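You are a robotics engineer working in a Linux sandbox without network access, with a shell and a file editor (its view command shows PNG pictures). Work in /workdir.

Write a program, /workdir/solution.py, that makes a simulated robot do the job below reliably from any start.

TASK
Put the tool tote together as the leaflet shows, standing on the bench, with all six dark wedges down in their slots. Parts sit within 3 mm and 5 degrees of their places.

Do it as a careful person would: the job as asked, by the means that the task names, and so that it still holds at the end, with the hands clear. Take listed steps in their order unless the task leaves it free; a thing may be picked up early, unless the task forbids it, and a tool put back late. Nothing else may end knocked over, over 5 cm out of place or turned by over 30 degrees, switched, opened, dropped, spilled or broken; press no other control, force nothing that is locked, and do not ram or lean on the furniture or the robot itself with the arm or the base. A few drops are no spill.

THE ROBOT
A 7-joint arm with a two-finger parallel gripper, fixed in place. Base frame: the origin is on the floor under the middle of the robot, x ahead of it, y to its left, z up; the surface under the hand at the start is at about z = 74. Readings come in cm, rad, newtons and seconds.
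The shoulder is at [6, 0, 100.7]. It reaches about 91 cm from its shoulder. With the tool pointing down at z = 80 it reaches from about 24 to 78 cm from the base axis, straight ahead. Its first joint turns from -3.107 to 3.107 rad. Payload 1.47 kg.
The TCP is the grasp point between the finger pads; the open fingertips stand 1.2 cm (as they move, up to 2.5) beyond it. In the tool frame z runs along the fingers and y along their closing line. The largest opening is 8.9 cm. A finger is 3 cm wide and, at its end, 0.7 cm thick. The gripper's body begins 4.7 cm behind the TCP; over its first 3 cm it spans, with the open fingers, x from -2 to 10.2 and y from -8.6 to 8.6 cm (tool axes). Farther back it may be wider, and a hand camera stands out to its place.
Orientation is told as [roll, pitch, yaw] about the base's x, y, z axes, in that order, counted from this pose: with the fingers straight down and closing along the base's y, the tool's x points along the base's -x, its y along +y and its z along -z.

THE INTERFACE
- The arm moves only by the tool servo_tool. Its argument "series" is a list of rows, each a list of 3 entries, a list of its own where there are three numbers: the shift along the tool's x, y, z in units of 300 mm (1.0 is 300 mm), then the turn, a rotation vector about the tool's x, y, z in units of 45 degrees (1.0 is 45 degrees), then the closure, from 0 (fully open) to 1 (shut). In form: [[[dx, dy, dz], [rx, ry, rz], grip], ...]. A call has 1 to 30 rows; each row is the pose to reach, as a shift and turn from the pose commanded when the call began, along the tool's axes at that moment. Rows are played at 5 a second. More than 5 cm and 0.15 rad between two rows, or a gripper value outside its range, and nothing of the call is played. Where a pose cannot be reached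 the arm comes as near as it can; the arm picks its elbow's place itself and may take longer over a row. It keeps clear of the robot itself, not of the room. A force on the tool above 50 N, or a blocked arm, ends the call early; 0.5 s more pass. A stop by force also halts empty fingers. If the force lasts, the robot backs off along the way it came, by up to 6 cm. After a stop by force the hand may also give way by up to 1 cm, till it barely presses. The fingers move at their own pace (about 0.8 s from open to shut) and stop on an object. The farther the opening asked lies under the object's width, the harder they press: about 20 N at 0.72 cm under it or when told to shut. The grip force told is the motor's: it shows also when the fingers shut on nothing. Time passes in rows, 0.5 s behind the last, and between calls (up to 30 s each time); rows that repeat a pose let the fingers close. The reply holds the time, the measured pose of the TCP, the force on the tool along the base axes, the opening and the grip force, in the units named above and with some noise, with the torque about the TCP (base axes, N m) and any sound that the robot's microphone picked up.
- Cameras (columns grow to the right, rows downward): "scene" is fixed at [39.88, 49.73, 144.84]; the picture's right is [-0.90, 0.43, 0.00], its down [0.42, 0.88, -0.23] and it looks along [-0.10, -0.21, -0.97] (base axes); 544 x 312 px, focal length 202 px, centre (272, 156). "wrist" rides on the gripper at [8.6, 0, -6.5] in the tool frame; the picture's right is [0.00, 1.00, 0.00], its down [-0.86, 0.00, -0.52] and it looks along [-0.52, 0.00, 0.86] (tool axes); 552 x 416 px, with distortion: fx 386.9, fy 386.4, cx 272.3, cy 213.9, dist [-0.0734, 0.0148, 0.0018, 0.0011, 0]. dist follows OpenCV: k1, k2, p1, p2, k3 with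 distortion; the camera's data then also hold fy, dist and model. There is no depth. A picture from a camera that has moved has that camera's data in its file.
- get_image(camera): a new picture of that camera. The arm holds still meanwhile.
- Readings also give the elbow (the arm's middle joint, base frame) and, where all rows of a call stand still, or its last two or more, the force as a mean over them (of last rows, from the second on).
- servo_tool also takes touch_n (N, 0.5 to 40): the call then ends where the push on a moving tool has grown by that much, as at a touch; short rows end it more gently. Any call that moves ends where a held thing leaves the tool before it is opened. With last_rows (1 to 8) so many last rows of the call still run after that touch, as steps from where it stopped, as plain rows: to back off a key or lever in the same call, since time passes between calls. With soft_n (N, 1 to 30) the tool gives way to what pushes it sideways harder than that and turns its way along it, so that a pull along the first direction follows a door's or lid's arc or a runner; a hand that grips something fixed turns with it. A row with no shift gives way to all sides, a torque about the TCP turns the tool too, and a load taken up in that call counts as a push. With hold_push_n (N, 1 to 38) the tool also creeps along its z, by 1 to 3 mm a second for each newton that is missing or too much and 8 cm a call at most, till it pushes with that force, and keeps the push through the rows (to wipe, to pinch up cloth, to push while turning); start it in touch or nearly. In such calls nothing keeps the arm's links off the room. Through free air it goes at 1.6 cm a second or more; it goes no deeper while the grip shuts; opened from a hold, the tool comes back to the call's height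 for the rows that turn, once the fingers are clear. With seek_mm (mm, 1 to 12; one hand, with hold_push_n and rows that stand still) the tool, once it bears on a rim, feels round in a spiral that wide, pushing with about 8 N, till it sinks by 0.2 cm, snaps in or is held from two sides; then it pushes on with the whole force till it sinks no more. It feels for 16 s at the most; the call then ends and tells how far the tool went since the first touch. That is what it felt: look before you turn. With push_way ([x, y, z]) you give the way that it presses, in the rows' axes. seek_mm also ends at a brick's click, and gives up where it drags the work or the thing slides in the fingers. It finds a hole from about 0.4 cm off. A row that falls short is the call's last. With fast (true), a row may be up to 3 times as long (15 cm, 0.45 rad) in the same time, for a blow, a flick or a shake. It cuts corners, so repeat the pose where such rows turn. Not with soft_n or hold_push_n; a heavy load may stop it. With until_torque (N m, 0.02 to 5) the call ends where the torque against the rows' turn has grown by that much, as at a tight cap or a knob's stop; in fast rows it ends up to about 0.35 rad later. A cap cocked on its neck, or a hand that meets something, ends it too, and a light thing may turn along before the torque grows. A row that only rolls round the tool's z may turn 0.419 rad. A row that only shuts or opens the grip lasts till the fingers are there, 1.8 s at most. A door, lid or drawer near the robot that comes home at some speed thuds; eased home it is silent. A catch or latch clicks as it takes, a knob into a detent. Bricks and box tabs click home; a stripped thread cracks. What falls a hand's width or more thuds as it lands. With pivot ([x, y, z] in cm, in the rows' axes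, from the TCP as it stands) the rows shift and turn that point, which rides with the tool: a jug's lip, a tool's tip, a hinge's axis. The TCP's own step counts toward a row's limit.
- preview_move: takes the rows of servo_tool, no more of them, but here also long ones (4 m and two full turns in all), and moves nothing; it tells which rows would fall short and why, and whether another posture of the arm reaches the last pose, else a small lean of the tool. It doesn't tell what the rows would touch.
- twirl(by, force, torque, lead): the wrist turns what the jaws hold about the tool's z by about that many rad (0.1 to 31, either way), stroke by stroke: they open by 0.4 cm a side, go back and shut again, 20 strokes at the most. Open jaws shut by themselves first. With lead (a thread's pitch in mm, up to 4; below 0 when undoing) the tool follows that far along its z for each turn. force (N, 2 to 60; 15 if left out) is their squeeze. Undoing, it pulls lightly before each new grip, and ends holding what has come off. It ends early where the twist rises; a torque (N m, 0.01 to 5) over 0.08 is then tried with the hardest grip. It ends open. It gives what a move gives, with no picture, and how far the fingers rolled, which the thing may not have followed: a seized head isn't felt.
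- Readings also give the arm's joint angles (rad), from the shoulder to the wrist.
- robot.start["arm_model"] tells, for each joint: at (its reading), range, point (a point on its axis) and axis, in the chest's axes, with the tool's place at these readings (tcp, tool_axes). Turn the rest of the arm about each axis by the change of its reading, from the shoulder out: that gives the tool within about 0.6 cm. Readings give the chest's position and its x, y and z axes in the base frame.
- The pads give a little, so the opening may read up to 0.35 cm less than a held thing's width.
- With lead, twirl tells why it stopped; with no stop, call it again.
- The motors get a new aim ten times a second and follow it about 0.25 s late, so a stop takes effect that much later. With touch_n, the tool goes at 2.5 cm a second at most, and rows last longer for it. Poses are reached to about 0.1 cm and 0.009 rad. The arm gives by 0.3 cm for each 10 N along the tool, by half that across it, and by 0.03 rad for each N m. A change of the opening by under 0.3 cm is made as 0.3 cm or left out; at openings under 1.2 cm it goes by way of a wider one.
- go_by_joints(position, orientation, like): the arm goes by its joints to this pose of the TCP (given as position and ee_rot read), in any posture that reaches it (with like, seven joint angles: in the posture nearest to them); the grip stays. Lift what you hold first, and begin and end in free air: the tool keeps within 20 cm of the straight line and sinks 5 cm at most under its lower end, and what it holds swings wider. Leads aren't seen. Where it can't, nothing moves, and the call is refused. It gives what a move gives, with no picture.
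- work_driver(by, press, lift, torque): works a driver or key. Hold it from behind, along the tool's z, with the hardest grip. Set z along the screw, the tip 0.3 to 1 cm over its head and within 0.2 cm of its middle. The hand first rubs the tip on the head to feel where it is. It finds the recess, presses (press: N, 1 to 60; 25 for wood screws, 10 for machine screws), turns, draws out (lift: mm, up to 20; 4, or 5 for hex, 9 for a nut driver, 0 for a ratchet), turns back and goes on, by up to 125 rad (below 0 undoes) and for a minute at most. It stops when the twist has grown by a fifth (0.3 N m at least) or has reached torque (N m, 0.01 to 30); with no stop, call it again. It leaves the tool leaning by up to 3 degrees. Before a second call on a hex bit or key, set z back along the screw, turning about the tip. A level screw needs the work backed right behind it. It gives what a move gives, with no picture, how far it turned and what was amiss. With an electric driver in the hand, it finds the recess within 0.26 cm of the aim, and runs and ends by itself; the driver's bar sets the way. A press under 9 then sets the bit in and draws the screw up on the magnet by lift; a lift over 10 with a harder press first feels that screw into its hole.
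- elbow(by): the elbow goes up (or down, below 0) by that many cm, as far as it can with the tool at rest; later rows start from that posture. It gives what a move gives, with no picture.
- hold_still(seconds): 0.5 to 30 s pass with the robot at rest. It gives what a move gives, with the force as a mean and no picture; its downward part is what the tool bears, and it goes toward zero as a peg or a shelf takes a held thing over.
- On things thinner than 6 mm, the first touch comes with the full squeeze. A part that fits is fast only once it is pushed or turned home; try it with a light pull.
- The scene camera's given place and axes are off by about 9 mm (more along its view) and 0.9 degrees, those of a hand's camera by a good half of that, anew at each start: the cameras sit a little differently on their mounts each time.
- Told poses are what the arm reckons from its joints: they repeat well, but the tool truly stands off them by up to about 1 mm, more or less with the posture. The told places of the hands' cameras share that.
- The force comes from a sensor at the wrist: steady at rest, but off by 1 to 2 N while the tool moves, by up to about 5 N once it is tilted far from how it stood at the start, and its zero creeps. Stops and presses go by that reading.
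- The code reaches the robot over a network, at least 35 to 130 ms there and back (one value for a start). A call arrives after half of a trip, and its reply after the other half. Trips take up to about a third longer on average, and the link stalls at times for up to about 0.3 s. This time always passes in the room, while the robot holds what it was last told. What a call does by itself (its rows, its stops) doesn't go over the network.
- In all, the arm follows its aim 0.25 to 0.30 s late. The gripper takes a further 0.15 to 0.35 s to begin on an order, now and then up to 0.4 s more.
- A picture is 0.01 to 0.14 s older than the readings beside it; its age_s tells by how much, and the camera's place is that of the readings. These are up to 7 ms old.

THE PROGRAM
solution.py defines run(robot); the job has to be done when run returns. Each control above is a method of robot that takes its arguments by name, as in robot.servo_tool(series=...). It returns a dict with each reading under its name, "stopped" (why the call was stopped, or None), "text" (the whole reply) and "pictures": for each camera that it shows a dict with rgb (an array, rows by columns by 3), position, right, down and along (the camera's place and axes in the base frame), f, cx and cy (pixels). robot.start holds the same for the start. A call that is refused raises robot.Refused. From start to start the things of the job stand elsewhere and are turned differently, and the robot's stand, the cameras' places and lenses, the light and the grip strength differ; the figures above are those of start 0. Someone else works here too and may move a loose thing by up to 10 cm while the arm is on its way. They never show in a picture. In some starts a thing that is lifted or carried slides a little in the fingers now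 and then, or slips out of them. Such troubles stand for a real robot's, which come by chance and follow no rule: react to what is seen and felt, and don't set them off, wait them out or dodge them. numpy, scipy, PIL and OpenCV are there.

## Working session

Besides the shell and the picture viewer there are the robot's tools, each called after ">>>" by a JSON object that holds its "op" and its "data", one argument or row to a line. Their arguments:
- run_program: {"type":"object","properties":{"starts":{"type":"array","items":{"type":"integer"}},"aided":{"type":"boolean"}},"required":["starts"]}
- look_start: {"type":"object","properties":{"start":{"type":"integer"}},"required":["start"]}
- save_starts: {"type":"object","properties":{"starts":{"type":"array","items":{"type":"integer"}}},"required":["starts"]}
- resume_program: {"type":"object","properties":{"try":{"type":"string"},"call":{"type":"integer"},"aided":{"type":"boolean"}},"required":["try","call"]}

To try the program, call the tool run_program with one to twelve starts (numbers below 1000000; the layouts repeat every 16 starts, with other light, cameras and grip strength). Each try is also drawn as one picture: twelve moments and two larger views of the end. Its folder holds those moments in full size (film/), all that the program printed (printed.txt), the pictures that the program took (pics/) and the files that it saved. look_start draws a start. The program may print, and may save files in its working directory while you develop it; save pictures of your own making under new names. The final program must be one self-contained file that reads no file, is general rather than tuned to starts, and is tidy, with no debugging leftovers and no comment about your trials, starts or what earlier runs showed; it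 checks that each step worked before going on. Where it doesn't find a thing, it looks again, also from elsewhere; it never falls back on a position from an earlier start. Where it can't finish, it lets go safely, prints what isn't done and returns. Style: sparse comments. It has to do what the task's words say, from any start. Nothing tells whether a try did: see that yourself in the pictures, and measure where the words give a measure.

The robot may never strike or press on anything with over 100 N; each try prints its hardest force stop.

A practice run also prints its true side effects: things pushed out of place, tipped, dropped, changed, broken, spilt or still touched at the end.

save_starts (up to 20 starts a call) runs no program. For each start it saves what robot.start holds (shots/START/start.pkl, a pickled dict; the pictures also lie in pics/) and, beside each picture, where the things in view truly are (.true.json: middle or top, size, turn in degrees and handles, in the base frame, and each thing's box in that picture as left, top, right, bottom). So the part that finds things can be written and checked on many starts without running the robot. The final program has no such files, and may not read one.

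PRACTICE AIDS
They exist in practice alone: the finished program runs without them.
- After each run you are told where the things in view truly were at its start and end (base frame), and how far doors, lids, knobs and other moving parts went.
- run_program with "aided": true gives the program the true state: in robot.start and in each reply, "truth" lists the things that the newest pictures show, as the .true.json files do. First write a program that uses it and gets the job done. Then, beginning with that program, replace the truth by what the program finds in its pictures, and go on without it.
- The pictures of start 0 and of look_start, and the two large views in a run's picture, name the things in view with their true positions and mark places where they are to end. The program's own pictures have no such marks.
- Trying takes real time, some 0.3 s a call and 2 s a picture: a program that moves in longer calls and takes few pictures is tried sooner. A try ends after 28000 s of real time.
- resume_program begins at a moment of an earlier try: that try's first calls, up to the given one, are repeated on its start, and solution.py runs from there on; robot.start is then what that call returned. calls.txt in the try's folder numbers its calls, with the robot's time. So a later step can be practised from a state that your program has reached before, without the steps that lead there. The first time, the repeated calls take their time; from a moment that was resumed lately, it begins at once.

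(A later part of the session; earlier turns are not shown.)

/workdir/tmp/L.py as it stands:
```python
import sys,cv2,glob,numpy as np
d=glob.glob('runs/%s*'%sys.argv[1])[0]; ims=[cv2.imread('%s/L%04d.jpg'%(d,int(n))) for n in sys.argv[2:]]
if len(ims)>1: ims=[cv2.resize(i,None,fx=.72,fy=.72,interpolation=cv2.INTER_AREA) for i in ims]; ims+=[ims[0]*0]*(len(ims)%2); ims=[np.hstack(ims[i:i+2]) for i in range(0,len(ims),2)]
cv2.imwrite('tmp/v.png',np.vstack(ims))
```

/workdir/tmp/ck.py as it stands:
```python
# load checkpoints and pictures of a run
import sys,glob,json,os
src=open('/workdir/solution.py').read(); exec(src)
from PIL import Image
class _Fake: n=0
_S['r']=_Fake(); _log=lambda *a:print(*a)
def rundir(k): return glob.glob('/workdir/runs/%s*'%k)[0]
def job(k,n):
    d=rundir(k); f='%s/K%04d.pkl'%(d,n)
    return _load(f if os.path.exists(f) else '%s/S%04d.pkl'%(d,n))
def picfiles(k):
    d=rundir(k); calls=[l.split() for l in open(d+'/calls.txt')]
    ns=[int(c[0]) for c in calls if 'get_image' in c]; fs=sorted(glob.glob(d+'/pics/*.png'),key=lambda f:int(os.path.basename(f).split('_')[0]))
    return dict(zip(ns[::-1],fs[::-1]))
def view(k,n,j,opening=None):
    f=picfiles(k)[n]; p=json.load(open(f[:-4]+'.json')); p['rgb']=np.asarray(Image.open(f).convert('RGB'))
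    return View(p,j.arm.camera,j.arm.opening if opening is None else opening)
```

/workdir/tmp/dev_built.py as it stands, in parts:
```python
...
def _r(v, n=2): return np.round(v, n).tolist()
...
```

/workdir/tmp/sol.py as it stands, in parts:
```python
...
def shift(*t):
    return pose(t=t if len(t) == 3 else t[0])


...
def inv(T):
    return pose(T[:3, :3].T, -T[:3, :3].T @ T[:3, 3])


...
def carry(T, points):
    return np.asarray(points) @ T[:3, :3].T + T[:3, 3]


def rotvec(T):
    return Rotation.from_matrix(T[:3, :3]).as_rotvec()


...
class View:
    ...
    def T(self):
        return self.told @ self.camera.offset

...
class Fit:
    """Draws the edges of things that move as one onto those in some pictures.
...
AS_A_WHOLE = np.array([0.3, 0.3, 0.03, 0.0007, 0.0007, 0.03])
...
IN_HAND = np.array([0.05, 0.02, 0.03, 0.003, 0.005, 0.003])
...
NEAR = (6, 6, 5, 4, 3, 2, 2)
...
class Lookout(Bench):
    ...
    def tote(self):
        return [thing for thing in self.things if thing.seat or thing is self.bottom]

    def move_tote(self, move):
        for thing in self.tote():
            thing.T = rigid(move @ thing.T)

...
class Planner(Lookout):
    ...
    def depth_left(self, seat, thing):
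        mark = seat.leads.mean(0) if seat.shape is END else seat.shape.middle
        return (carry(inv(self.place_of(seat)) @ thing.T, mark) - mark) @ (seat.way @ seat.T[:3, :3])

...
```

```bash
cd /workdir && sed -n '/next side/,$p' runs/021_start12/log.txt | cut -c1-235 | sed 's/\] \[.*\]$/]/;s/left/L/' | head -120
```

```text
 281 == next side done 6 clock 510.1 cpu 25
 281 take side [21.8, 54.9, 76.5] G [-1.3, 0.0, 4.85] tilt 0.0 w 1.2 goal 0.0
 285 look  tote 0.00/0 [45.32, 36.78, 73.85] 
 288 look held 0.74/77 d[0.02, -0.01, -0.23] r[-0.001, -0.004, 0.0] tote 0.00/0 [45.32, 36.78, 73.85] 
 288   opening 1.19
 292 look held 0.77/77 d[0.01, -0.0, -0.23] r[-0.002, -0.005, -0.0] L 10.83 miss [[-1.1, 5.6, -0.4], [-1.1, 4.5, 0.4]] rot [0.002, 0.004, 0.005] tote 0.90/142 [45.2, 36.88, 73.85] 
 292 align 9.85 (0, 0)
 294 look held 0.77/77 d[0.01, -0.0, -0.23] r[-0.001, -0.004, -0.0] L 10.14 miss [[-0.4, -0.2, 0.8], [-0.4, 0.0, -0.8]] rot [-0.005, -0.007, -0.001] tote 0.93/141 [45.2, 36.89, 73.85] 
 296 look held 0.76/77 d[0.0, -0.0, -0.23] r[-0.002, -0.004, -0.0] L 10.14 miss [[0.5, 0.6, -0.1], [0.5, -0.4, 0.1]] rot [0.002, 0.001, 0.005] tote 0.93/142 [45.18, 36.88, 73.84] 
 298 look held 0.78/77 d[0.0, -0.0, -0.23] r[-0.001, -0.004, -0.0] L 10.13 miss [[0.5, -0.1, -0.4], [0.5, 0.1, 0.4]] rot [0.003, 0.004, -0.001] tote 0.93/141 [45.22, 36.86, 73.84] 
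 300 look held 0.77/77 d[0.01, 0.0, -0.23] r[-0.001, -0.004, -0.0] L 10.15 miss [[-0.4, -0.2, 0.1], [-0.4, 0.7, -0.1]] rot [0.001, -0.001, -0.004] tote 0.94/144 [45.22, 36.88, 73.85] 
 302 look held 0.79/77 d[0.0, 0.0, -0.23] r[-0.001, -0.004, -0.0] L 10.17 miss [[0.1, -1.1, -0.6], [0.1, -0.5, 0.7]] rot [-0.0, 0.006, -0.003] tote 0.93/147 [45.24, 36.85, 73.84] 
 304 look held 0.78/77 d[0.0, 0.0, -0.23] r[-0.001, -0.004, -0.0] L 10.09 miss [[0.6, -0.2, 0.2], [0.6, -0.1, -0.2]] rot [0.0, -0.002, -0.001] tote 0.95/148 [45.23, 36.86, 73.85] 
 306 look held 0.77/77 d[0.01, 0.0, -0.23] r[-0.001, -0.004, -0.0] L 10.17 miss [[0.2, -0.2, 0.0], [0.2, -1.4, -0.0]] rot [0.001, -0.0, 0.006] tote 0.94/149 [45.22, 36.82, 73.85] 
 308 look held 0.77/77 d[-0.0, 0.0, -0.23] r[-0.001, -0.004, -0.0] L 10.11 miss [[0.7, -0.2, -0.4], [0.7, 0.2, 0.4]] rot [-0.001, 0.003, -0.002] tote 0.94/149 [45.2, 36.82, 73.85] 
 310 look held 0.77/77 d[0.0, 0.0, -0.23] r[-0.001, -0.004, -0.0] L 10.12 miss [[0.6, 0.2, -0.2], [0.6, -0.1, 0.2]] rot [0.005, 0.002, 0.002] tote 0.95/148 [45.23, 36.83, 73.84] 
 318   creep True steps 7 of 7 F [-0.5, -0.5, -0.4, -0.4, -0.1, -0.3, -0.2, -0.3]
 319 look held 0.77/77 d[0.0, 0.0, -0.23] r[-0.001, -0.004, 0.0] L 9.47 miss [[0.3, 0.5, -0.1], [0.3, 0.2, 0.1]] rot [0.004, 0.001, 0.001] tote 0.94/149 [45.24, 36.82, 73.84] 
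 319 advance 0.3
 321 look held 0.78/77 d[0.01, 0.0, -0.23] r[-0.001, -0.004, 0.0] L 7.41 miss [[0.4, 0.3, -0.2], [0.4, 0.1, 0.2]] rot [0.005, 0.002, 0.001] tote 0.92/136 [45.24, 36.81, 73.84] 
 323 look held 0.75/77 d[0.04, 0.0, -0.25] r[-0.0, -0.001, -0.0] L 2.41 miss [[-1.3, 0.6, -0.5], [-1.3, -1.1, 0.5]] rot [0.003, 0.005, 0.008] tote 0.90/60 [45.19, 36.86, 73.85] 
 325 look held 0.77/77 d[0.04, 0.0, -0.25] r[-0.0, -0.001, 0.0] L 0.32 miss [[-1.1, 0.5, -0.5], [-1.1, -1.2, 0.5]] rot [0.003, 0.005, 0.008] tote 0.77/17 [45.19, 36.86, 73.85] 
 330   creep False steps 4 of 6 F [-0.5, -0.5, -0.2, 0.2, 2.5]
 331 look held 0.79/77 d[0.04, 0.0, -0.25] r[-0.0, -0.002, -0.0] L 0.02 miss [[-0.9, 0.7, -0.4], [-0.9, -0.9, 0.4]] rot [0.003, 0.004, 0.008] tote 0.81/14 [45.19, 36.86, 73.85] 
 334 look  tote 0.92/143 [45.25, 36.81, 73.84] 
 334 check True False [0.05, -0.01, -0.0]
 334 == next side done 7 clock 594.9 cpu 34
 334 take side [64.2, 10.8, 76.5] G [1.3, 0.0, 4.85] tilt 0.0 w 1.2 goal 0.0
 338 look  tote 0.00/0 [45.25, 36.81, 73.85] 
 341 look held 0.72/121 d[0.09, 0.03, -0.13] r[0.0, 0.003, -0.001] tote 0.00/0 [45.25, 36.81, 73.85] 
 341   opening 1.19
 345 look held 0.86/121 d[0.08, 0.02, -0.13] r[0.001, 0.002, -0.001] L 11.02 miss [[0.0, -4.6, 0.3], [0.0, -4.9, -0.3]] rot [-0.0, -0.003, 0.001] tote 0.83/214 [45.25, 36.8, 73.86] 
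 345 align 9.85 (0, 0)
 347 look held 0.86/121 d[0.07, 0.01, -0.13] r[0.001, 0.002, -0.001] L 10.17 miss [[0.5, 1.0, 0.1], [0.5, 0.3, -0.1]] rot [-0.004, -0.001, 0.003] tote 0.81/220 [45.3, 36.81, 73.84] 
 349 look held 0.86/121 d[0.07, 0.01, -0.13] r[0.001, 0.002, -0.001] L 10.15 miss [[-0.4, -0.4, 0.1], [-0.4, -0.7, -0.1]] rot [-0.002, -0.001, 0.002] tote 0.81/217 [45.29, 36.81, 73.84] 
 351 look held 0.86/121 d[0.07, 0.01, -0.13] r[0.001, 0.002, -0.001] L 10.11 miss [[0.2, -0.9, 0.7], [0.2, 0.6, -0.7]] rot [0.001, -0.006, -0.007] tote 0.80/218 [45.29, 36.8, 73.85] 
 353 look held 0.86/121 d[0.07, 0.01, -0.13] r[0.001, 0.002, -0.001] L 10.16 miss [[-0.1, 0.9, 0.1], [-0.1, 0.4, -0.1]] rot [0.002, -0.001, 0.002] tote 0.80/221 [45.29, 36.81, 73.84] 
 355 look held 0.86/121 d[0.07, 0.01, -0.13] r[0.001, 0.002, -0.001] L 10.15 miss [[0.3, 0.0, 0.3], [0.3, 0.7, -0.3]] rot [-0.001, -0.003, -0.003] tote 0.82/219 [45.3, 36.81, 73.84] 
 357 look held 0.86/121 d[0.07, 0.01, -0.13] r[0.001, 0.002, -0.001] L 10.10 miss [[0.4, 0.2, -0.2], [0.4, 0.9, 0.2]] rot [0.001, 0.002, -0.003] tote 0.81/218 [45.31, 36.82, 73.84] 
 359 look held 0.87/121 d[0.07, 0.01, -0.13] r[0.001, 0.002, -0.001] L 10.17 miss [[-0.3, 0.8, -0.3], [-0.3, 1.0, 0.3]] rot [0.004, 0.003, -0.001] tote 0.82/222 [45.28, 36.81, 73.84] 
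 361 look held 0.87/121 d[0.07, 0.01, -0.13] r[0.001, 0.002, -0.001] L 10.15 miss [[0.3, 0.8, -0.1], [0.3, 0.6, 0.1]] rot [0.001, 0.001, 0.001] tote 0.83/221 [45.27, 36.83, 73.85] 
 363 look held 0.87/121 d[0.07, 0.01, -0.13] r[0.001, 0.002, -0.001] L 10.09 miss [[-0.1, 0.7, 0.3], [-0.1, 0.3, -0.3]] rot [0.005, -0.003, 0.002] tote 0.79/219 [45.27, 36.83, 73.84] 
 370   creep True steps 6 of 6 F [0.1, 0.1, -0.0, 0.1, 0.4, 0.1, 0.2]
 371 look held 0.88/121 d[0.07, 0.01, -0.13] r[0.001, 0.002, -0.001] L 9.55 miss [[0.2, 0.1, 0.3], [0.2, -0.4, -0.3]] rot [0.004, -0.002, 0.002] tote 0.82/217 [45.26, 36.81, 73.84] 
 371 advance 0.3
 373 look held 0.83/121 d[0.07, 0.01, -0.13] r[0.001, 0.002, -0.001] L 7.48 miss [[0.2, 0.0, 0.3], [0.2, -0.3, -0.3]] rot [0.005, -0.003, 0.002] tote 0.72/189 [45.26, 36.79, 73.84] 
 375 look held 0.81/121 d[0.09, 0.01, -0.15] r[0.001, 0.006, -0.001] L 2.51 miss [[0.2, -0.2, -0.2], [0.2, -0.5, 0.2]] rot [0.004, 0.002, 0.001] tote 0.81/75 [45.25, 36.8, 73.85] 
 377 look held 0.78/121 d[0.09, 0.01, -0.14] r[0.001, 0.004, -0.001] L 0.30 miss [[0.0, -0.1, 0.0], [0.0, -0.4, -0.0]] rot [0.004, -0.0, 0.001] tote 0.53/31 [45.25, 36.8, 73.85] 
 383   creep False steps 5 of 6 F [0.0, 0.0, 0.0, 0.2, 1.9, 2.7]
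 384 look held 0.79/121 d[0.08, 0.0, -0.14] r[0.001, 0.003, -0.002] L 0.01 miss [[0.1, -0.7, -0.2], [0.1, -1.0, 0.2]] rot [0.003, 0.001, 0.002] tote 0.72/25 [45.25, 36.8, 73.85] 
 387 look  tote 0.87/200 [45.24, 36.83, 73.85] 
 387 check True False [0.01, 0.05, 0.0]
 387 == next divider done 8 clock 680.3 cpu 39
 387 take divider [21.9, 64.1, 75.8] G [-0.0, 0.0, 2.85] tilt 0.0 w 1.2 goal 0.0
 392 look  tote 0.00/0 [45.24, 36.83, 73.85] 
 395 look held 0.74/128 d[0.04, -0.0, -0.05] r[0.001, -0.003, -0.001] tote 0.00/0 [45.24, 36.83, 73.85] 
 395   opening 1.19
 400 look held 0.83/128 d[0.04, 0.01, -0.05] r[0.001, 0.001, 0.0] L 4.92 miss [[-3.8, -1.4, 0.0], [-3.3, -1.4, -0.0]] rot [0.001, 0.001, 0.005] tote 0.82/382 [45.26, 36.77, 73.84] 
 400 align 4.0 (0, 0)
 402 look held 0.88/128 d[0.04, 0.01, -0.06] r[0.001, 0.001, 0.0] L 4.33 miss [[0.0, -1.2, 0.0], [0.8, -1.2, -0.0]] rot [0.001, 0.001, 0.008] tote 0.79/374 [45.29, 36.78, 73.83] 
 404 look held 0.89/128 d[0.04, 0.01, -0.06] r[0.001, 0.001, 0.0] L 4.29 miss [[0.5, -0.3, 0.0], [0.5, -0.3, -0.0]] rot [0.001, 0.002, 0.001] tote 0.81/375 [45.3, 36.79, 73.83] 
 406 look held 0.89/128 d[0.04, 0.01, -0.06] r[0.001, 0.0, 0.0] L 4.23 miss [[-0.4, -0.3, -0.1], [-0.7, -0.3, 0.1]] rot [-0.002, -0.003, -0.002] tote 0.80/362 [45.3, 36.78, 73.86] 
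 408 look held 0.88/128 d[0.04, 0.01, -0.06] r[0.001, 0.001, 0.0] L 4.32 miss [[0.6, -1.0, 0.1], [0.3, -1.0, -0.1]] rot [0.003, -0.003, -0.002] tote 0.82/362 [45.29, 36.77, 73.86] 
 410 look held 0.87/128 d[0.04, 0.01, -0.05] r[0.001, 0.0, 0.0] L 4.31 miss [[0.2, -1.0, 0.1], [0.1, -1.0, -0.1]] rot [0.002, -0.002, -0.001] tote 0.80/359 [45.29, 36.77, 73.86] 
 412 look held 0.89/128 d[0.04, 0.01, -0.06] r[0.001, -0.0, 0.0] L 4.27 miss [[-0.3, -0.9, -0.2], [-0.3, -0.9, 0.2]] rot [-0.004, 0.003, -0.001] tote 0.78/359 [45.28, 36.75, 73.85] 
 414 look held 0.87/128 d[0.04, 0.01, -0.06] r[0.001, 0.0, 0.0] L 4.30 miss [[0.1, -0.3, -0.0], [-0.3, -0.3, 0.0]] rot [-0.0, 0.0, -0.004] tote 0.81/365 [45.29, 36.78, 73.84] 
 416 look held 0.88/128 d[0.04, 0.01, -0.05] r[0.001, 0.0, 0.0] L 4.30 miss [[-0.4, -0.5, -0.2], [-0.5, -0.5, 0.2]] rot [-0.004, 0.003, -0.001] tote 0.82/368 [45.31, 36.76, 73.83] 
 418 look held 0.88/128 d[0.04, 0.01, -0.06] r[0.001, 0.001, 0.0] L 4.29 miss [[-0.2, -0.8, 0.1], [-0.5, -0.8, -0.1]] rot [0.002, -0.001, -0.003] tote 0.81/363 [45.28, 36.77, 73.85] 
 426   creep True steps 7 of 7 F [0.1, 0.1, 0.2, 0.1, 1.0, 1.2, -0.2, 0.1]
 427 look held 0.92/122 d[0.04, 0.01, -0.06] r[0.001, -0.001, -0.0] L 3.59 miss [[-0.2, -0.6, 0.1], [-0.5, -0.6, -0.1]] rot [0.002, -0.001, -0.003] tote 0.83/280 [45.31, 36.77, 73.87] 
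 427 advance 0.3
 429 look held 0.90/88 d[0.05, 0.01, -0.07] r[0.001, 0.001, 0.0] L 1.58 miss [[-0.0, -0.3, 0.0], [-0.3, -0.3, -0.0]] rot [0.001, -0.001, -0.002] tote 0.90/195 [45.29, 36.77, 73.86] 
 431 look held 0.87/66 d[0.06, 0.01, -0.07] r[0.001, 0.001, 0.001] L 0.26 miss [[0.1, -0.7, 0.1], [-0.2, -0.7, -0.1]] rot [0.001, -0.001, -0.003] tote 0.90/150 [45.3, 36.77, 73.85] 
 437   creep False steps 5 of 6 F [0.1, 0.1, 0.1, 0.1, 1.9, 4.8]
 438 look held 0.87/62 d[0.04, 0.01, -0.07] r[0.001, 0.003, 0.0] L 0.03 miss [[0.2, -0.9, -0.2], [-0.0, -0.9, 0.2]] rot [-0.003, -0.001, -0.002] tote 0.88/149 [45.31, 36.75, 73.87] 
 441 look  tote 0.80/372 [45.33, 36.77, 73.87] 
 441 check True False [-0.03, 0.0, 0.0]
 441 == next divider done 9 clock 779.7 cpu 48
 441 take divider [74.2, 2.3, 75.9] G [-0.0, 0.0, 2.85] tilt 0.0 w 1.2 goal 0.0
 445 look  tote 0.00/0 [45.33, 36.77, 73.85] 
 448 look held 0.87/96 d[-0.03, 0.01, -0.03] r[0.0, 0.002, 0.002] tote 0.00/0 [45.33, 36.77, 73.85] 
 448   opening 1.19
 452 look held 0.69/96 d[-0.05, 0.01, -0.0] r[0.001, 0.002, 0.0] L 4.65 miss [[5.2, -2.5, 0.1], [5.2, -2.5, -0.0]] rot [0.001, 0.004, -0.0] tote 0.79/364 [45.26, 36.78, 73.84] 
 452 align 4.0 (0, 0)
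 454 look held 0.73/96 d[-0.05, 0.01, -0.01] r[-0.0, 0.001, 0.001] L 4.34 miss [[-0.3, -0.1, -0.1], [-0.8, -0.1, 0.1]] rot [-0.002, 0.0, -0.004] tote 0.78/358 [45.28, 36.78, 73.85] 
 456 look held 0.72/96 d[-0.05, 0.01, -0.01] r[0.0, 0.001, 0.001] L 4.23 miss [[0.2, -0.0, 0.1], [-0.5, -0.0, -0.1]] rot [0.002, -0.004, -0.006] tote 0.79/349 [45.27, 36.77, 73.86] 
 458 look held 0.67/96 d[-0.06, 0.0, 0.0] r[0.0, 0.0, 0.001] L 4.25 miss [[0.2, -0.1, 0.1], [0.7, -0.1, -0.1]] rot [0.002, 0.002, 0.005] tote 0.82/357 [45.27, 36.79, 73.86] 
 460 look held 0.67/96 d[-0.06, 0.01, -0.0] r[-0.0, 0.0, 0.001] L 4.29 miss [[0.7, 0.1, 0.1], [0.4, 0.1, -0.1]] rot [0.001, -0.005, -0.003] tote 0.81/359 [45.27, 36.78, 73.84] 
 462 look held 0.70/96 d[-0.06, 0.01, -0.0] r[-0.0, 0.0, 0.001] L 4.28 miss [[0.2, 0.4, -0.2], [0.3, 0.4, 0.2]] rot [-0.005, 0.002, 0.001] tote 0.83/353 [45.28, 36.8, 73.85] 
 464 look held 0.76/96 d[-0.05, 0.01, -0.01] r[-0.0, 0.001, 0.001] L 4.24 miss [[-0.2, -0.4, -0.0], [-0.0, -0.4, 0.0]] rot [-0.001, 0.003, 0.002] tote 0.82/348 [45.29, 36.81, 73.86] 
 466 look held 0.73/96 d[-0.06, 0.01, -0.0] r[0.0, 0.001, 0.001] L 4.28 miss [[0.2, 0.5, 0.1], [-0.3, 0.5, -0.1]] rot [0.002, -0.002, -0.005] tote 0.82/360 [45.28, 36.8, 73.86] 
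 468 look held 0.69/96 d[-0.06, 0.01, -0.0] r[-0.0, -0.0, 0.002] L 4.32 miss [[0.7, 0.2, 0.2], [0.3, 0.2, -0.2]] rot [0.003, -0.001, -0.003] tote 0.78/357 [45.28, 36.79, 73.86] 
 470 look held 0.68/96 d[-0.05, 0.01, -0.01] r[-0.001, 0.0, 0.002] L 4.31 miss [[-0.1, -0.2, 0.1], [0.1, -0.2, -0.1]] rot [0.002, 0.001, 0.002] tote 0.81/351 [45.29, 36.79, 73.87] 
 478   creep True steps 7 of 7 F [0.3, 0.2, 0.2, 0.3, 0.2, 0.2, 0.2, 0.3]
 479 look held 0.66/89 d[-0.04, 0.01, -0.02] r[-0.001, 0.003, 0.002] L 3.55 miss [[-0.1, -0.3, -0.0], [0.0, -0.3, 0.0]] rot [-0.001, 0.002, 0.001] tote 0.77/268 [45.28, 36.79, 73.86] 
 479 advance 0.3
 481 look held 0.88/56 d[-0.03, 0.01, -0.02] r[0.0, 0.003, 0.001] L 1.53 miss [[-0.0, -0.5, -0.0], [0.2, -0.5, 0.0]] rot [-0.001, 0.001, 0.002] tote 0.78/182 [45.29, 36.76, 73.84] 
 483 look held 0.88/37 d[-0.03, 0.01, -0.02] r[0.0, 0.002, 0.002] L 0.32 miss [[0.2, -0.2, -0.0], [0.2, -0.2, 0.0]] rot [-0.0, 0.0, 0.0] tote 0.81/146 [45.28, 36.77, 73.9] 
 489   creep False steps 5 of 6 F [0.1, 0.2, 0.1, 0.1, 1.9, 3.2]
 490 look held 0.89/30 d[-0.03, 0.01, -0.01] r[0.0, 0.002, 0.001] L 0.00 miss [[0.2, -0.5, -0.1], [0.1, -0.5, 0.1]] rot [-0.002, -0.0, -0.0] tote 0.79/140 [45.27, 36.78, 73.86] 
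 493 look  tote 0.83/422 [45.26, 36.8, 73.86] 
 493 check True False [0.03, -0.02, 0.0]
 493 == next handle bar done 10 clock 868.9 cpu 57
 493 take handle bar [31.1, 29.2, 74.6] G [7.5, 0.0, 2.6] tilt 0.0 w 2.4 goal 20.8
 496 look  tote 0.31/33 [45.26, 36.8, 73.85] 
 497   ! servo_tool stopped in row 7: the force on the tool changed by as much as was asked; the commanded pose now lies on the row's line, as far along as the tool got []
 498 TROUBLE the fingers met something
 498 == next handle bar done 10 clock 884.9 cpu 59
 498 find handle bar [31.2, 29.3, 74.6]
 505   found [26.4, 32.6, 74.6] up [0.0, -0.0, 1.0]
 505 take handle bar [26.4, 32.6, 74.6] G [7.5, 0.0, 2.6] tilt 0.0 w 2.4 goal 20.8
 509 look  tote 0.30/31 [45.26, 36.8, 73.85] 
 512 look held 0.71/130 d[-0.04, 0.02, 0.1] r[-0.0, -0.004, 0.001] tote 0.00/0 [45.26, 36.8, 73.85] 
 512   opening 2.41
 516 look held 0.75/132 d[-0.19, 0.04, 0.13] r[0.004, 0.042, -0.004] L 26.54 miss [[-0.1, 1.2, 7.3]] rot [0.006, -0.041, -0.0] tote 0.85/271 [45.29, 36.81, 73.89] 
 516 align 25.4 (0, 0)
 518 look held 0.71/102 d[-0.19, 0.04, 0.14] r[0.004, 0.042, -0.004] L 25.67 miss [[-0.0, 0.6, 0.1]] rot [0.002, 0.003, -0.004] tote 0.88/203 [45.31, 36.83, 73.88] 
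 520 look held 0.71/104 d[-0.19, 0.04, 0.14] r[0.004, 0.042, -0.004] L 25.73 miss [[-0.0, 0.2, 0.5]] rot [-0.004, 0.001, 0.001] tote 0.87/193 [45.31, 36.84, 73.9] 
 522 look held 0.71/102 d[-0.19, 0.04, 0.14] r[0.004, 0.042, -0.005] L 25.70 miss [[-0.0, -0.4, -0.1]] rot [0.003, -0.002, -0.003] tote 0.88/201 [45.31, 36.82, 73.9] 
 524 look held 0.70/102 d[-0.19, 0.04, 0.14] r[0.004, 0.042, -0.005] L 25.64 miss [[-0.0, 0.3, 0.2]] rot [0.002, 0.003, 0.005] tote 0.85/204 [45.31, 36.84, 73.88] 
```

```bash
cd /workdir && sed -n '/ 524 look/,$p' runs/021_start12/log.txt | cut -c1-235 | sed 's/left/L/' | head -60; grep -n "check\|take" runs/021_start12/log.txt | head -8 | cut -c1-150; python3 tmp/L.py 021_start12 496 509 516 524
```

```text
 524 look held 0.70/102 d[-0.19, 0.04, 0.14] r[0.004, 0.042, -0.005] L 25.64 miss [[-0.0, 0.3, 0.2]] rot [0.002, 0.003, 0.005] tote 0.85/204 [45.31, 36.84, 73.88] 
 526 look held 0.71/102 d[-0.19, 0.04, 0.14] r[0.004, 0.042, -0.005] L 25.70 miss [[-0.0, 0.1, -0.1]] rot [-0.0, -0.001, 0.002] tote 0.86/197 [45.28, 36.83, 73.9] 
 534   creep True steps 7 of 7 F [0.9, 0.8, 0.6, 0.5, 0.7, 1.0, 1.2, 1.4] [0.8, 0.7, 0.5, 0.4, 0.9, 0.9, 1.1, 1.2]
 535 look held 0.70/90 d[-0.19, 0.04, 0.14] r[0.004, 0.042, -0.005] L 25.09 miss [[0.0, 0.3, -0.8]] rot [0.0, 0.001, 0.001] tote 0.75/338 [45.24, 36.88, 73.91] 
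 535 advance 20.77
 537 look held 0.67/82 d[-0.19, 0.04, 0.13] r[0.004, 0.043, -0.005] L 23.14 miss [[-0.0, 0.8, 0.1]] rot [0.003, 0.008, -0.004] tote 0.26/400 [45.24, 36.88, 73.85] 
 539 look held 0.38/106 d[-0.19, 0.04, 0.14] r[0.004, 0.044, -0.005] L 20.96 miss [[-0.0, 0.2, 0.1]] rot [0.001, 0.008, -0.002] tote 0.10/421 [45.24, 36.88, 73.85] 
 541 look held 0.37/105 d[-0.19, 0.04, 0.14] r[0.004, 0.044, -0.005] L 20.94 miss [[-0.0, 0.3, 0.2]] rot [0.001, 0.007, -0.003] tote 0.10/419 [45.24, 36.88, 73.85] 
 543 look held 0.36/106 d[-0.19, 0.04, 0.14] r[0.004, 0.044, -0.005] L 20.92 miss [[-0.0, 0.4, 0.2]] rot [0.001, 0.008, -0.003] tote 0.10/420 [45.24, 36.88, 73.85] 
 545 look held 0.37/106 d[-0.19, 0.04, 0.14] r[0.004, 0.044, -0.005] L 20.91 miss [[-0.0, 0.3, 0.1]] rot [0.001, 0.008, -0.002] tote 0.10/421 [45.24, 36.88, 73.85] 
 547 look held 0.37/106 d[-0.19, 0.04, 0.14] r[0.004, 0.044, -0.005] L 20.91 miss [[-0.0, 0.4, 0.2]] rot [0.001, 0.009, -0.004] tote 0.09/420 [45.24, 36.88, 73.85] 
 547 TROUBLE the handle bar is stuck
 550 look  tote 0.14/312 [45.24, 36.88, 73.85] 
 550 check False False [-21.09, 0.12, -1.3] [-0.003, -0.098, -0.009]
 550 == next handle bar done 10 clock 981.5 cpu 73
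2: 160 take wedge [44.4, 15.3, 75.9] G [1.66, 0.0, 4.77] tilt 0.26 w 2.4 goal 0.7
16: 189 check True False [-0.0, 0.01, 0.0] [0.0, -0.0, 0.0]
18: 189 take wedge [66.4, 19.5, 75.9] G [1.66, 0.0, 4.77] tilt 0.26 w 2.4 goal 0.7
32: 220 check True False [-0.0, -0.0, 0.0] [0.0, -0.0, -0.0]
34: 220 take wedge [14.3, 38.7, 76.0] G [1.66, 0.0, 4.77] tilt 0.26 w 2.4 goal 0.7
49: 253 check True False [-0.02, -0.03, 0.0] [-0.0, 0.0, -0.0]
51: 253 take wedge [45.0, 1.4, 76.0] G [1.66, 0.0, 4.77] tilt 0.26 w 2.4 goal 0.7
65: 281 check True False [-0.03, -0.0, 0.0] [-0.0, -0.0, 0.0]
```

View /workdir/tmp/v.png

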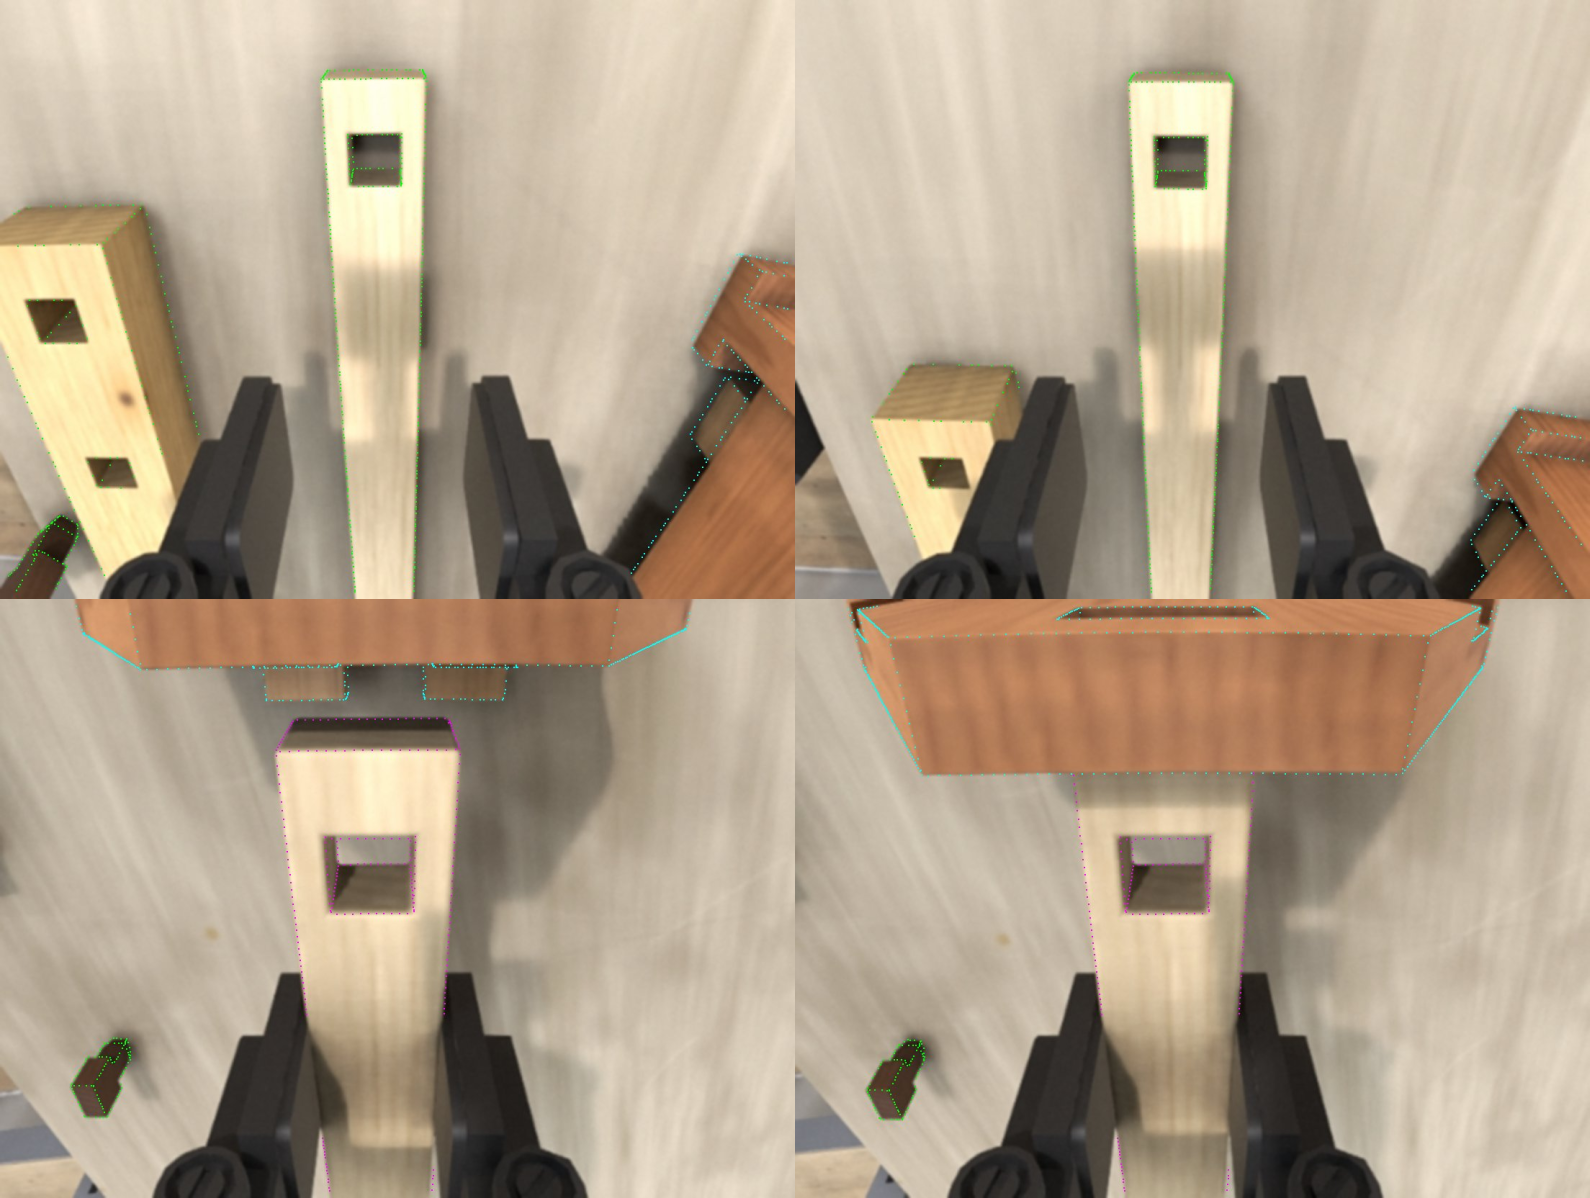

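```bash
cd /workdir && python3 tmp/L.py 021_start12 535 537 539 550
```

```text
(no output)
```

View /workdir/tmp/v.png

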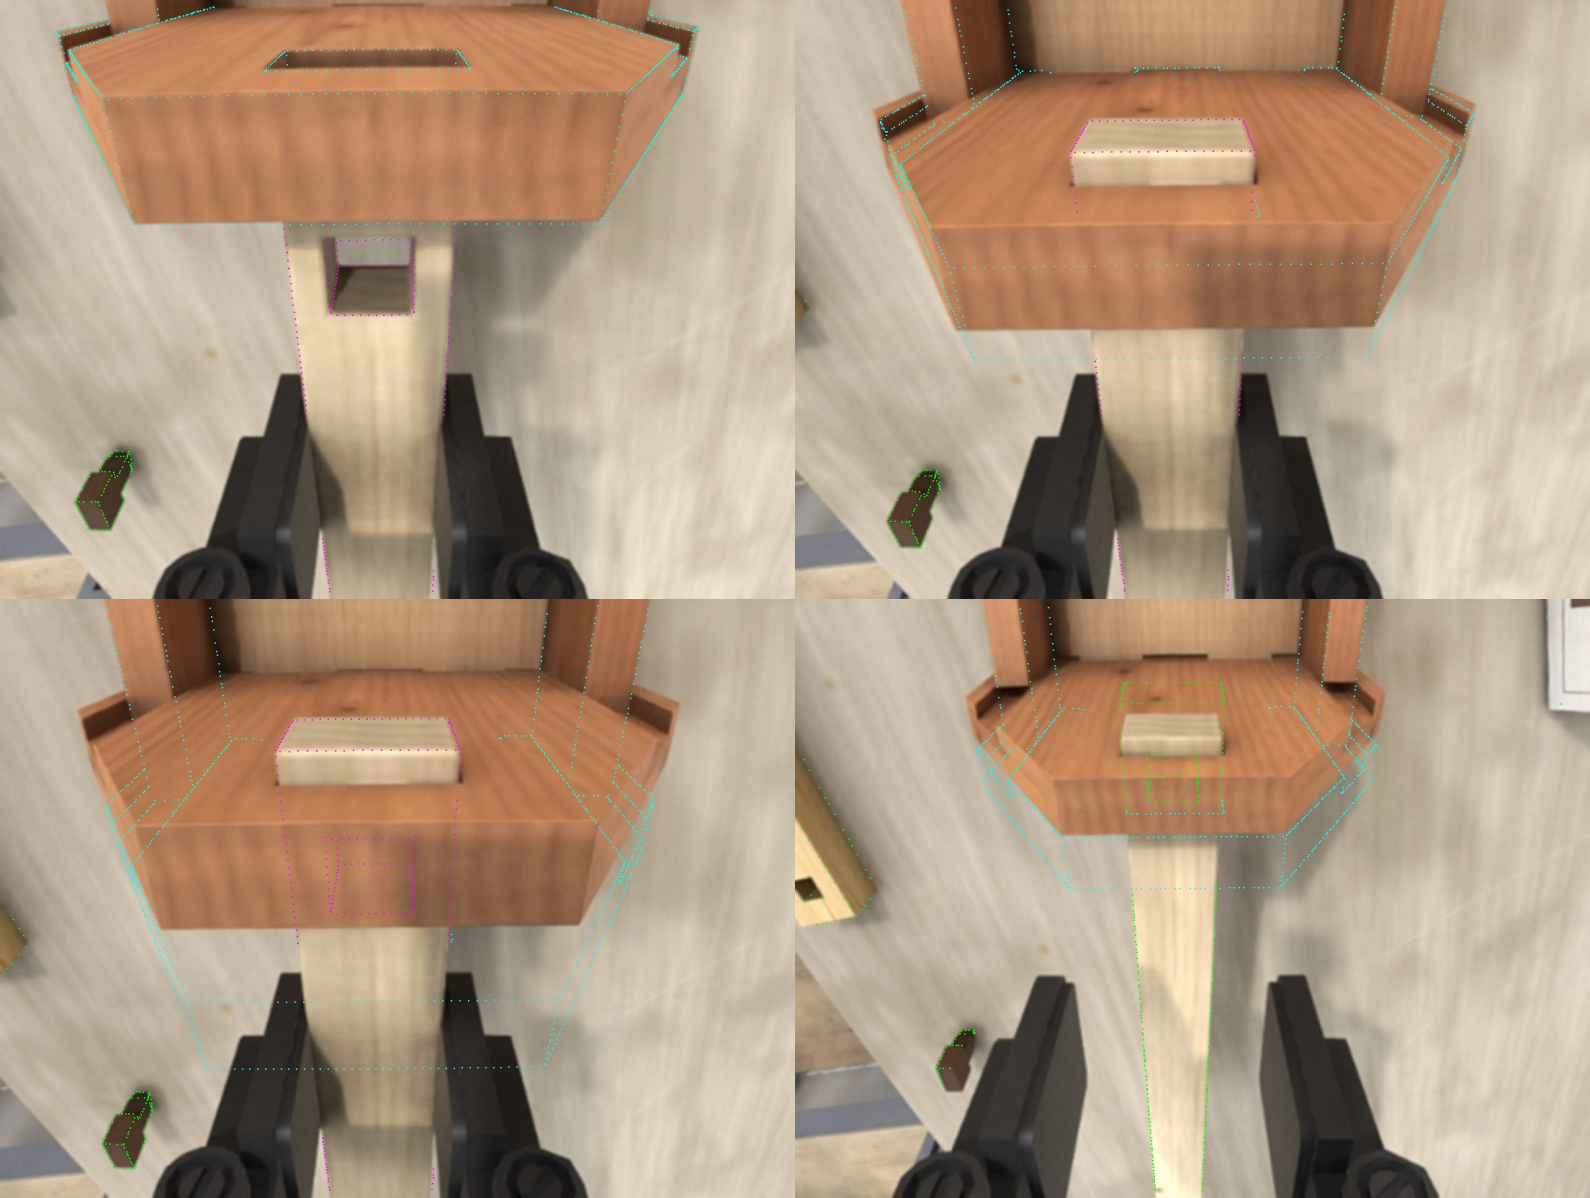

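```bash
cd /workdir && head -2 runs/021_start12/calls.txt; tail -2 runs/021_start12/calls.txt; cat > tmp/t25.py <<'E'
exec(open('tmp/ck.py').read())
run='021_start12'
for n in (526,535,537,539,547):
    j=job(run,n); v=view(run,n,j); seat=j.target; way=j.bottom.T[:3,:3]@seat.way
    best=max((Fit(j.tote(),[v],j.things,AS_A_WHOLE,spans=NEAR,move=shift(-k*way)) for k in np.arange(0,3,.25)),key=lambda f:f.total)
    j.move_tote(best.move)
    end=[s.thing for s in j.steps[0] if s.T[0,3]*seat.way[0]>0][0]
    f=Fit([end],[v],j.things,[.1,.1,.1,.02,.02,.02],about=end.T@shift(0,0,14),spans=NEAR); off=inv(j.bottom.T@end.seat.T)@f.T
    h=Fit([j.held],[v],j.things,IN_HAND,v.tool,NEAR)
    rel=inv(f.T)@h.T
    print(n,round(best.score,2),_r(j.bottom.T[:3,3]),'left',_r(j.depth_left(seat,j.held)),'end',round(f.score,2),_r(carry(off,[0,0,14.2])),_r(rotvec(off),3),'tip in end',_r(carry(rel,[[-14*seat.way[0],0,.8]])),_r(rel[:3,0],3),'F',_r(np.array(j.arm.reply['ft_force'])@j.bottom.T[:3,:3]),_r(np.array(j.arm.reply['wrist_torque'])@j.bottom.T[:3,:3]),seat.way)
E
python3 tmp/t25.py
```

```text
1 0.8 s servo_tool
2 0.9 s get_image
549 981.5 s servo_tool
550 981.6 s get_image
526 0.87 [45.28, 36.83, 73.91] left 25.7 end 0.85 [-0.08, -0.03, 14.19] [-0.0, -0.002, 0.001] tip in end [[-0.94, 0.01, 14.18]] [1.0, 0.002, -0.001] F [-0.91, -0.47, -0.2] [0.06, -0.18, -0.02] [-1. -0. -0.]
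535 0.82 [45.25, 36.86, 73.89] left 25.1 end 0.89 [-0.06, -0.03, 14.19] [-0.001, 0.004, 0.001] tip in end [[-0.35, 0.03, 14.11]] [1.0, 0.001, 0.007] F [-1.19, 0.2, -1.7] [0.04, -0.11, 0.01] [-1. -0. -0.]
537 0.31 [45.08, 37.05, 73.87] left 23.37 end 0.86 [0.17, -0.01, 14.28] [-0.001, 0.049, -0.001] tip in end [[1.15, 0.02, 14.16]] [0.999, -0.001, 0.043] F [-2.38, -0.69, -2.4] [0.15, 0.13, -0.07] [-1. -0. -0.]
539 0.43 [43.98, 38.8, 73.89] left 23.27 end 0.7 [0.25, -0.04, 14.25] [-0.001, 0.048, 0.006] tip in end [[1.18, 0.01, 14.17]] [0.999, -0.003, 0.043] F [-3.82, -0.71, -0.2] [0.11, 0.13, -0.01] [-1. -0. -0.]
547 0.4 [43.96, 38.8, 73.89] left 23.23 end 0.63 [0.23, -0.03, 14.24] [-0.002, 0.042, 0.004] tip in end [[1.24, 0.01, 14.18]] [0.999, -0.004, 0.036] F [-3.24, -1.45, 0.2] [0.07, -0.01, -0.01] [-1. -0. -0.]
```

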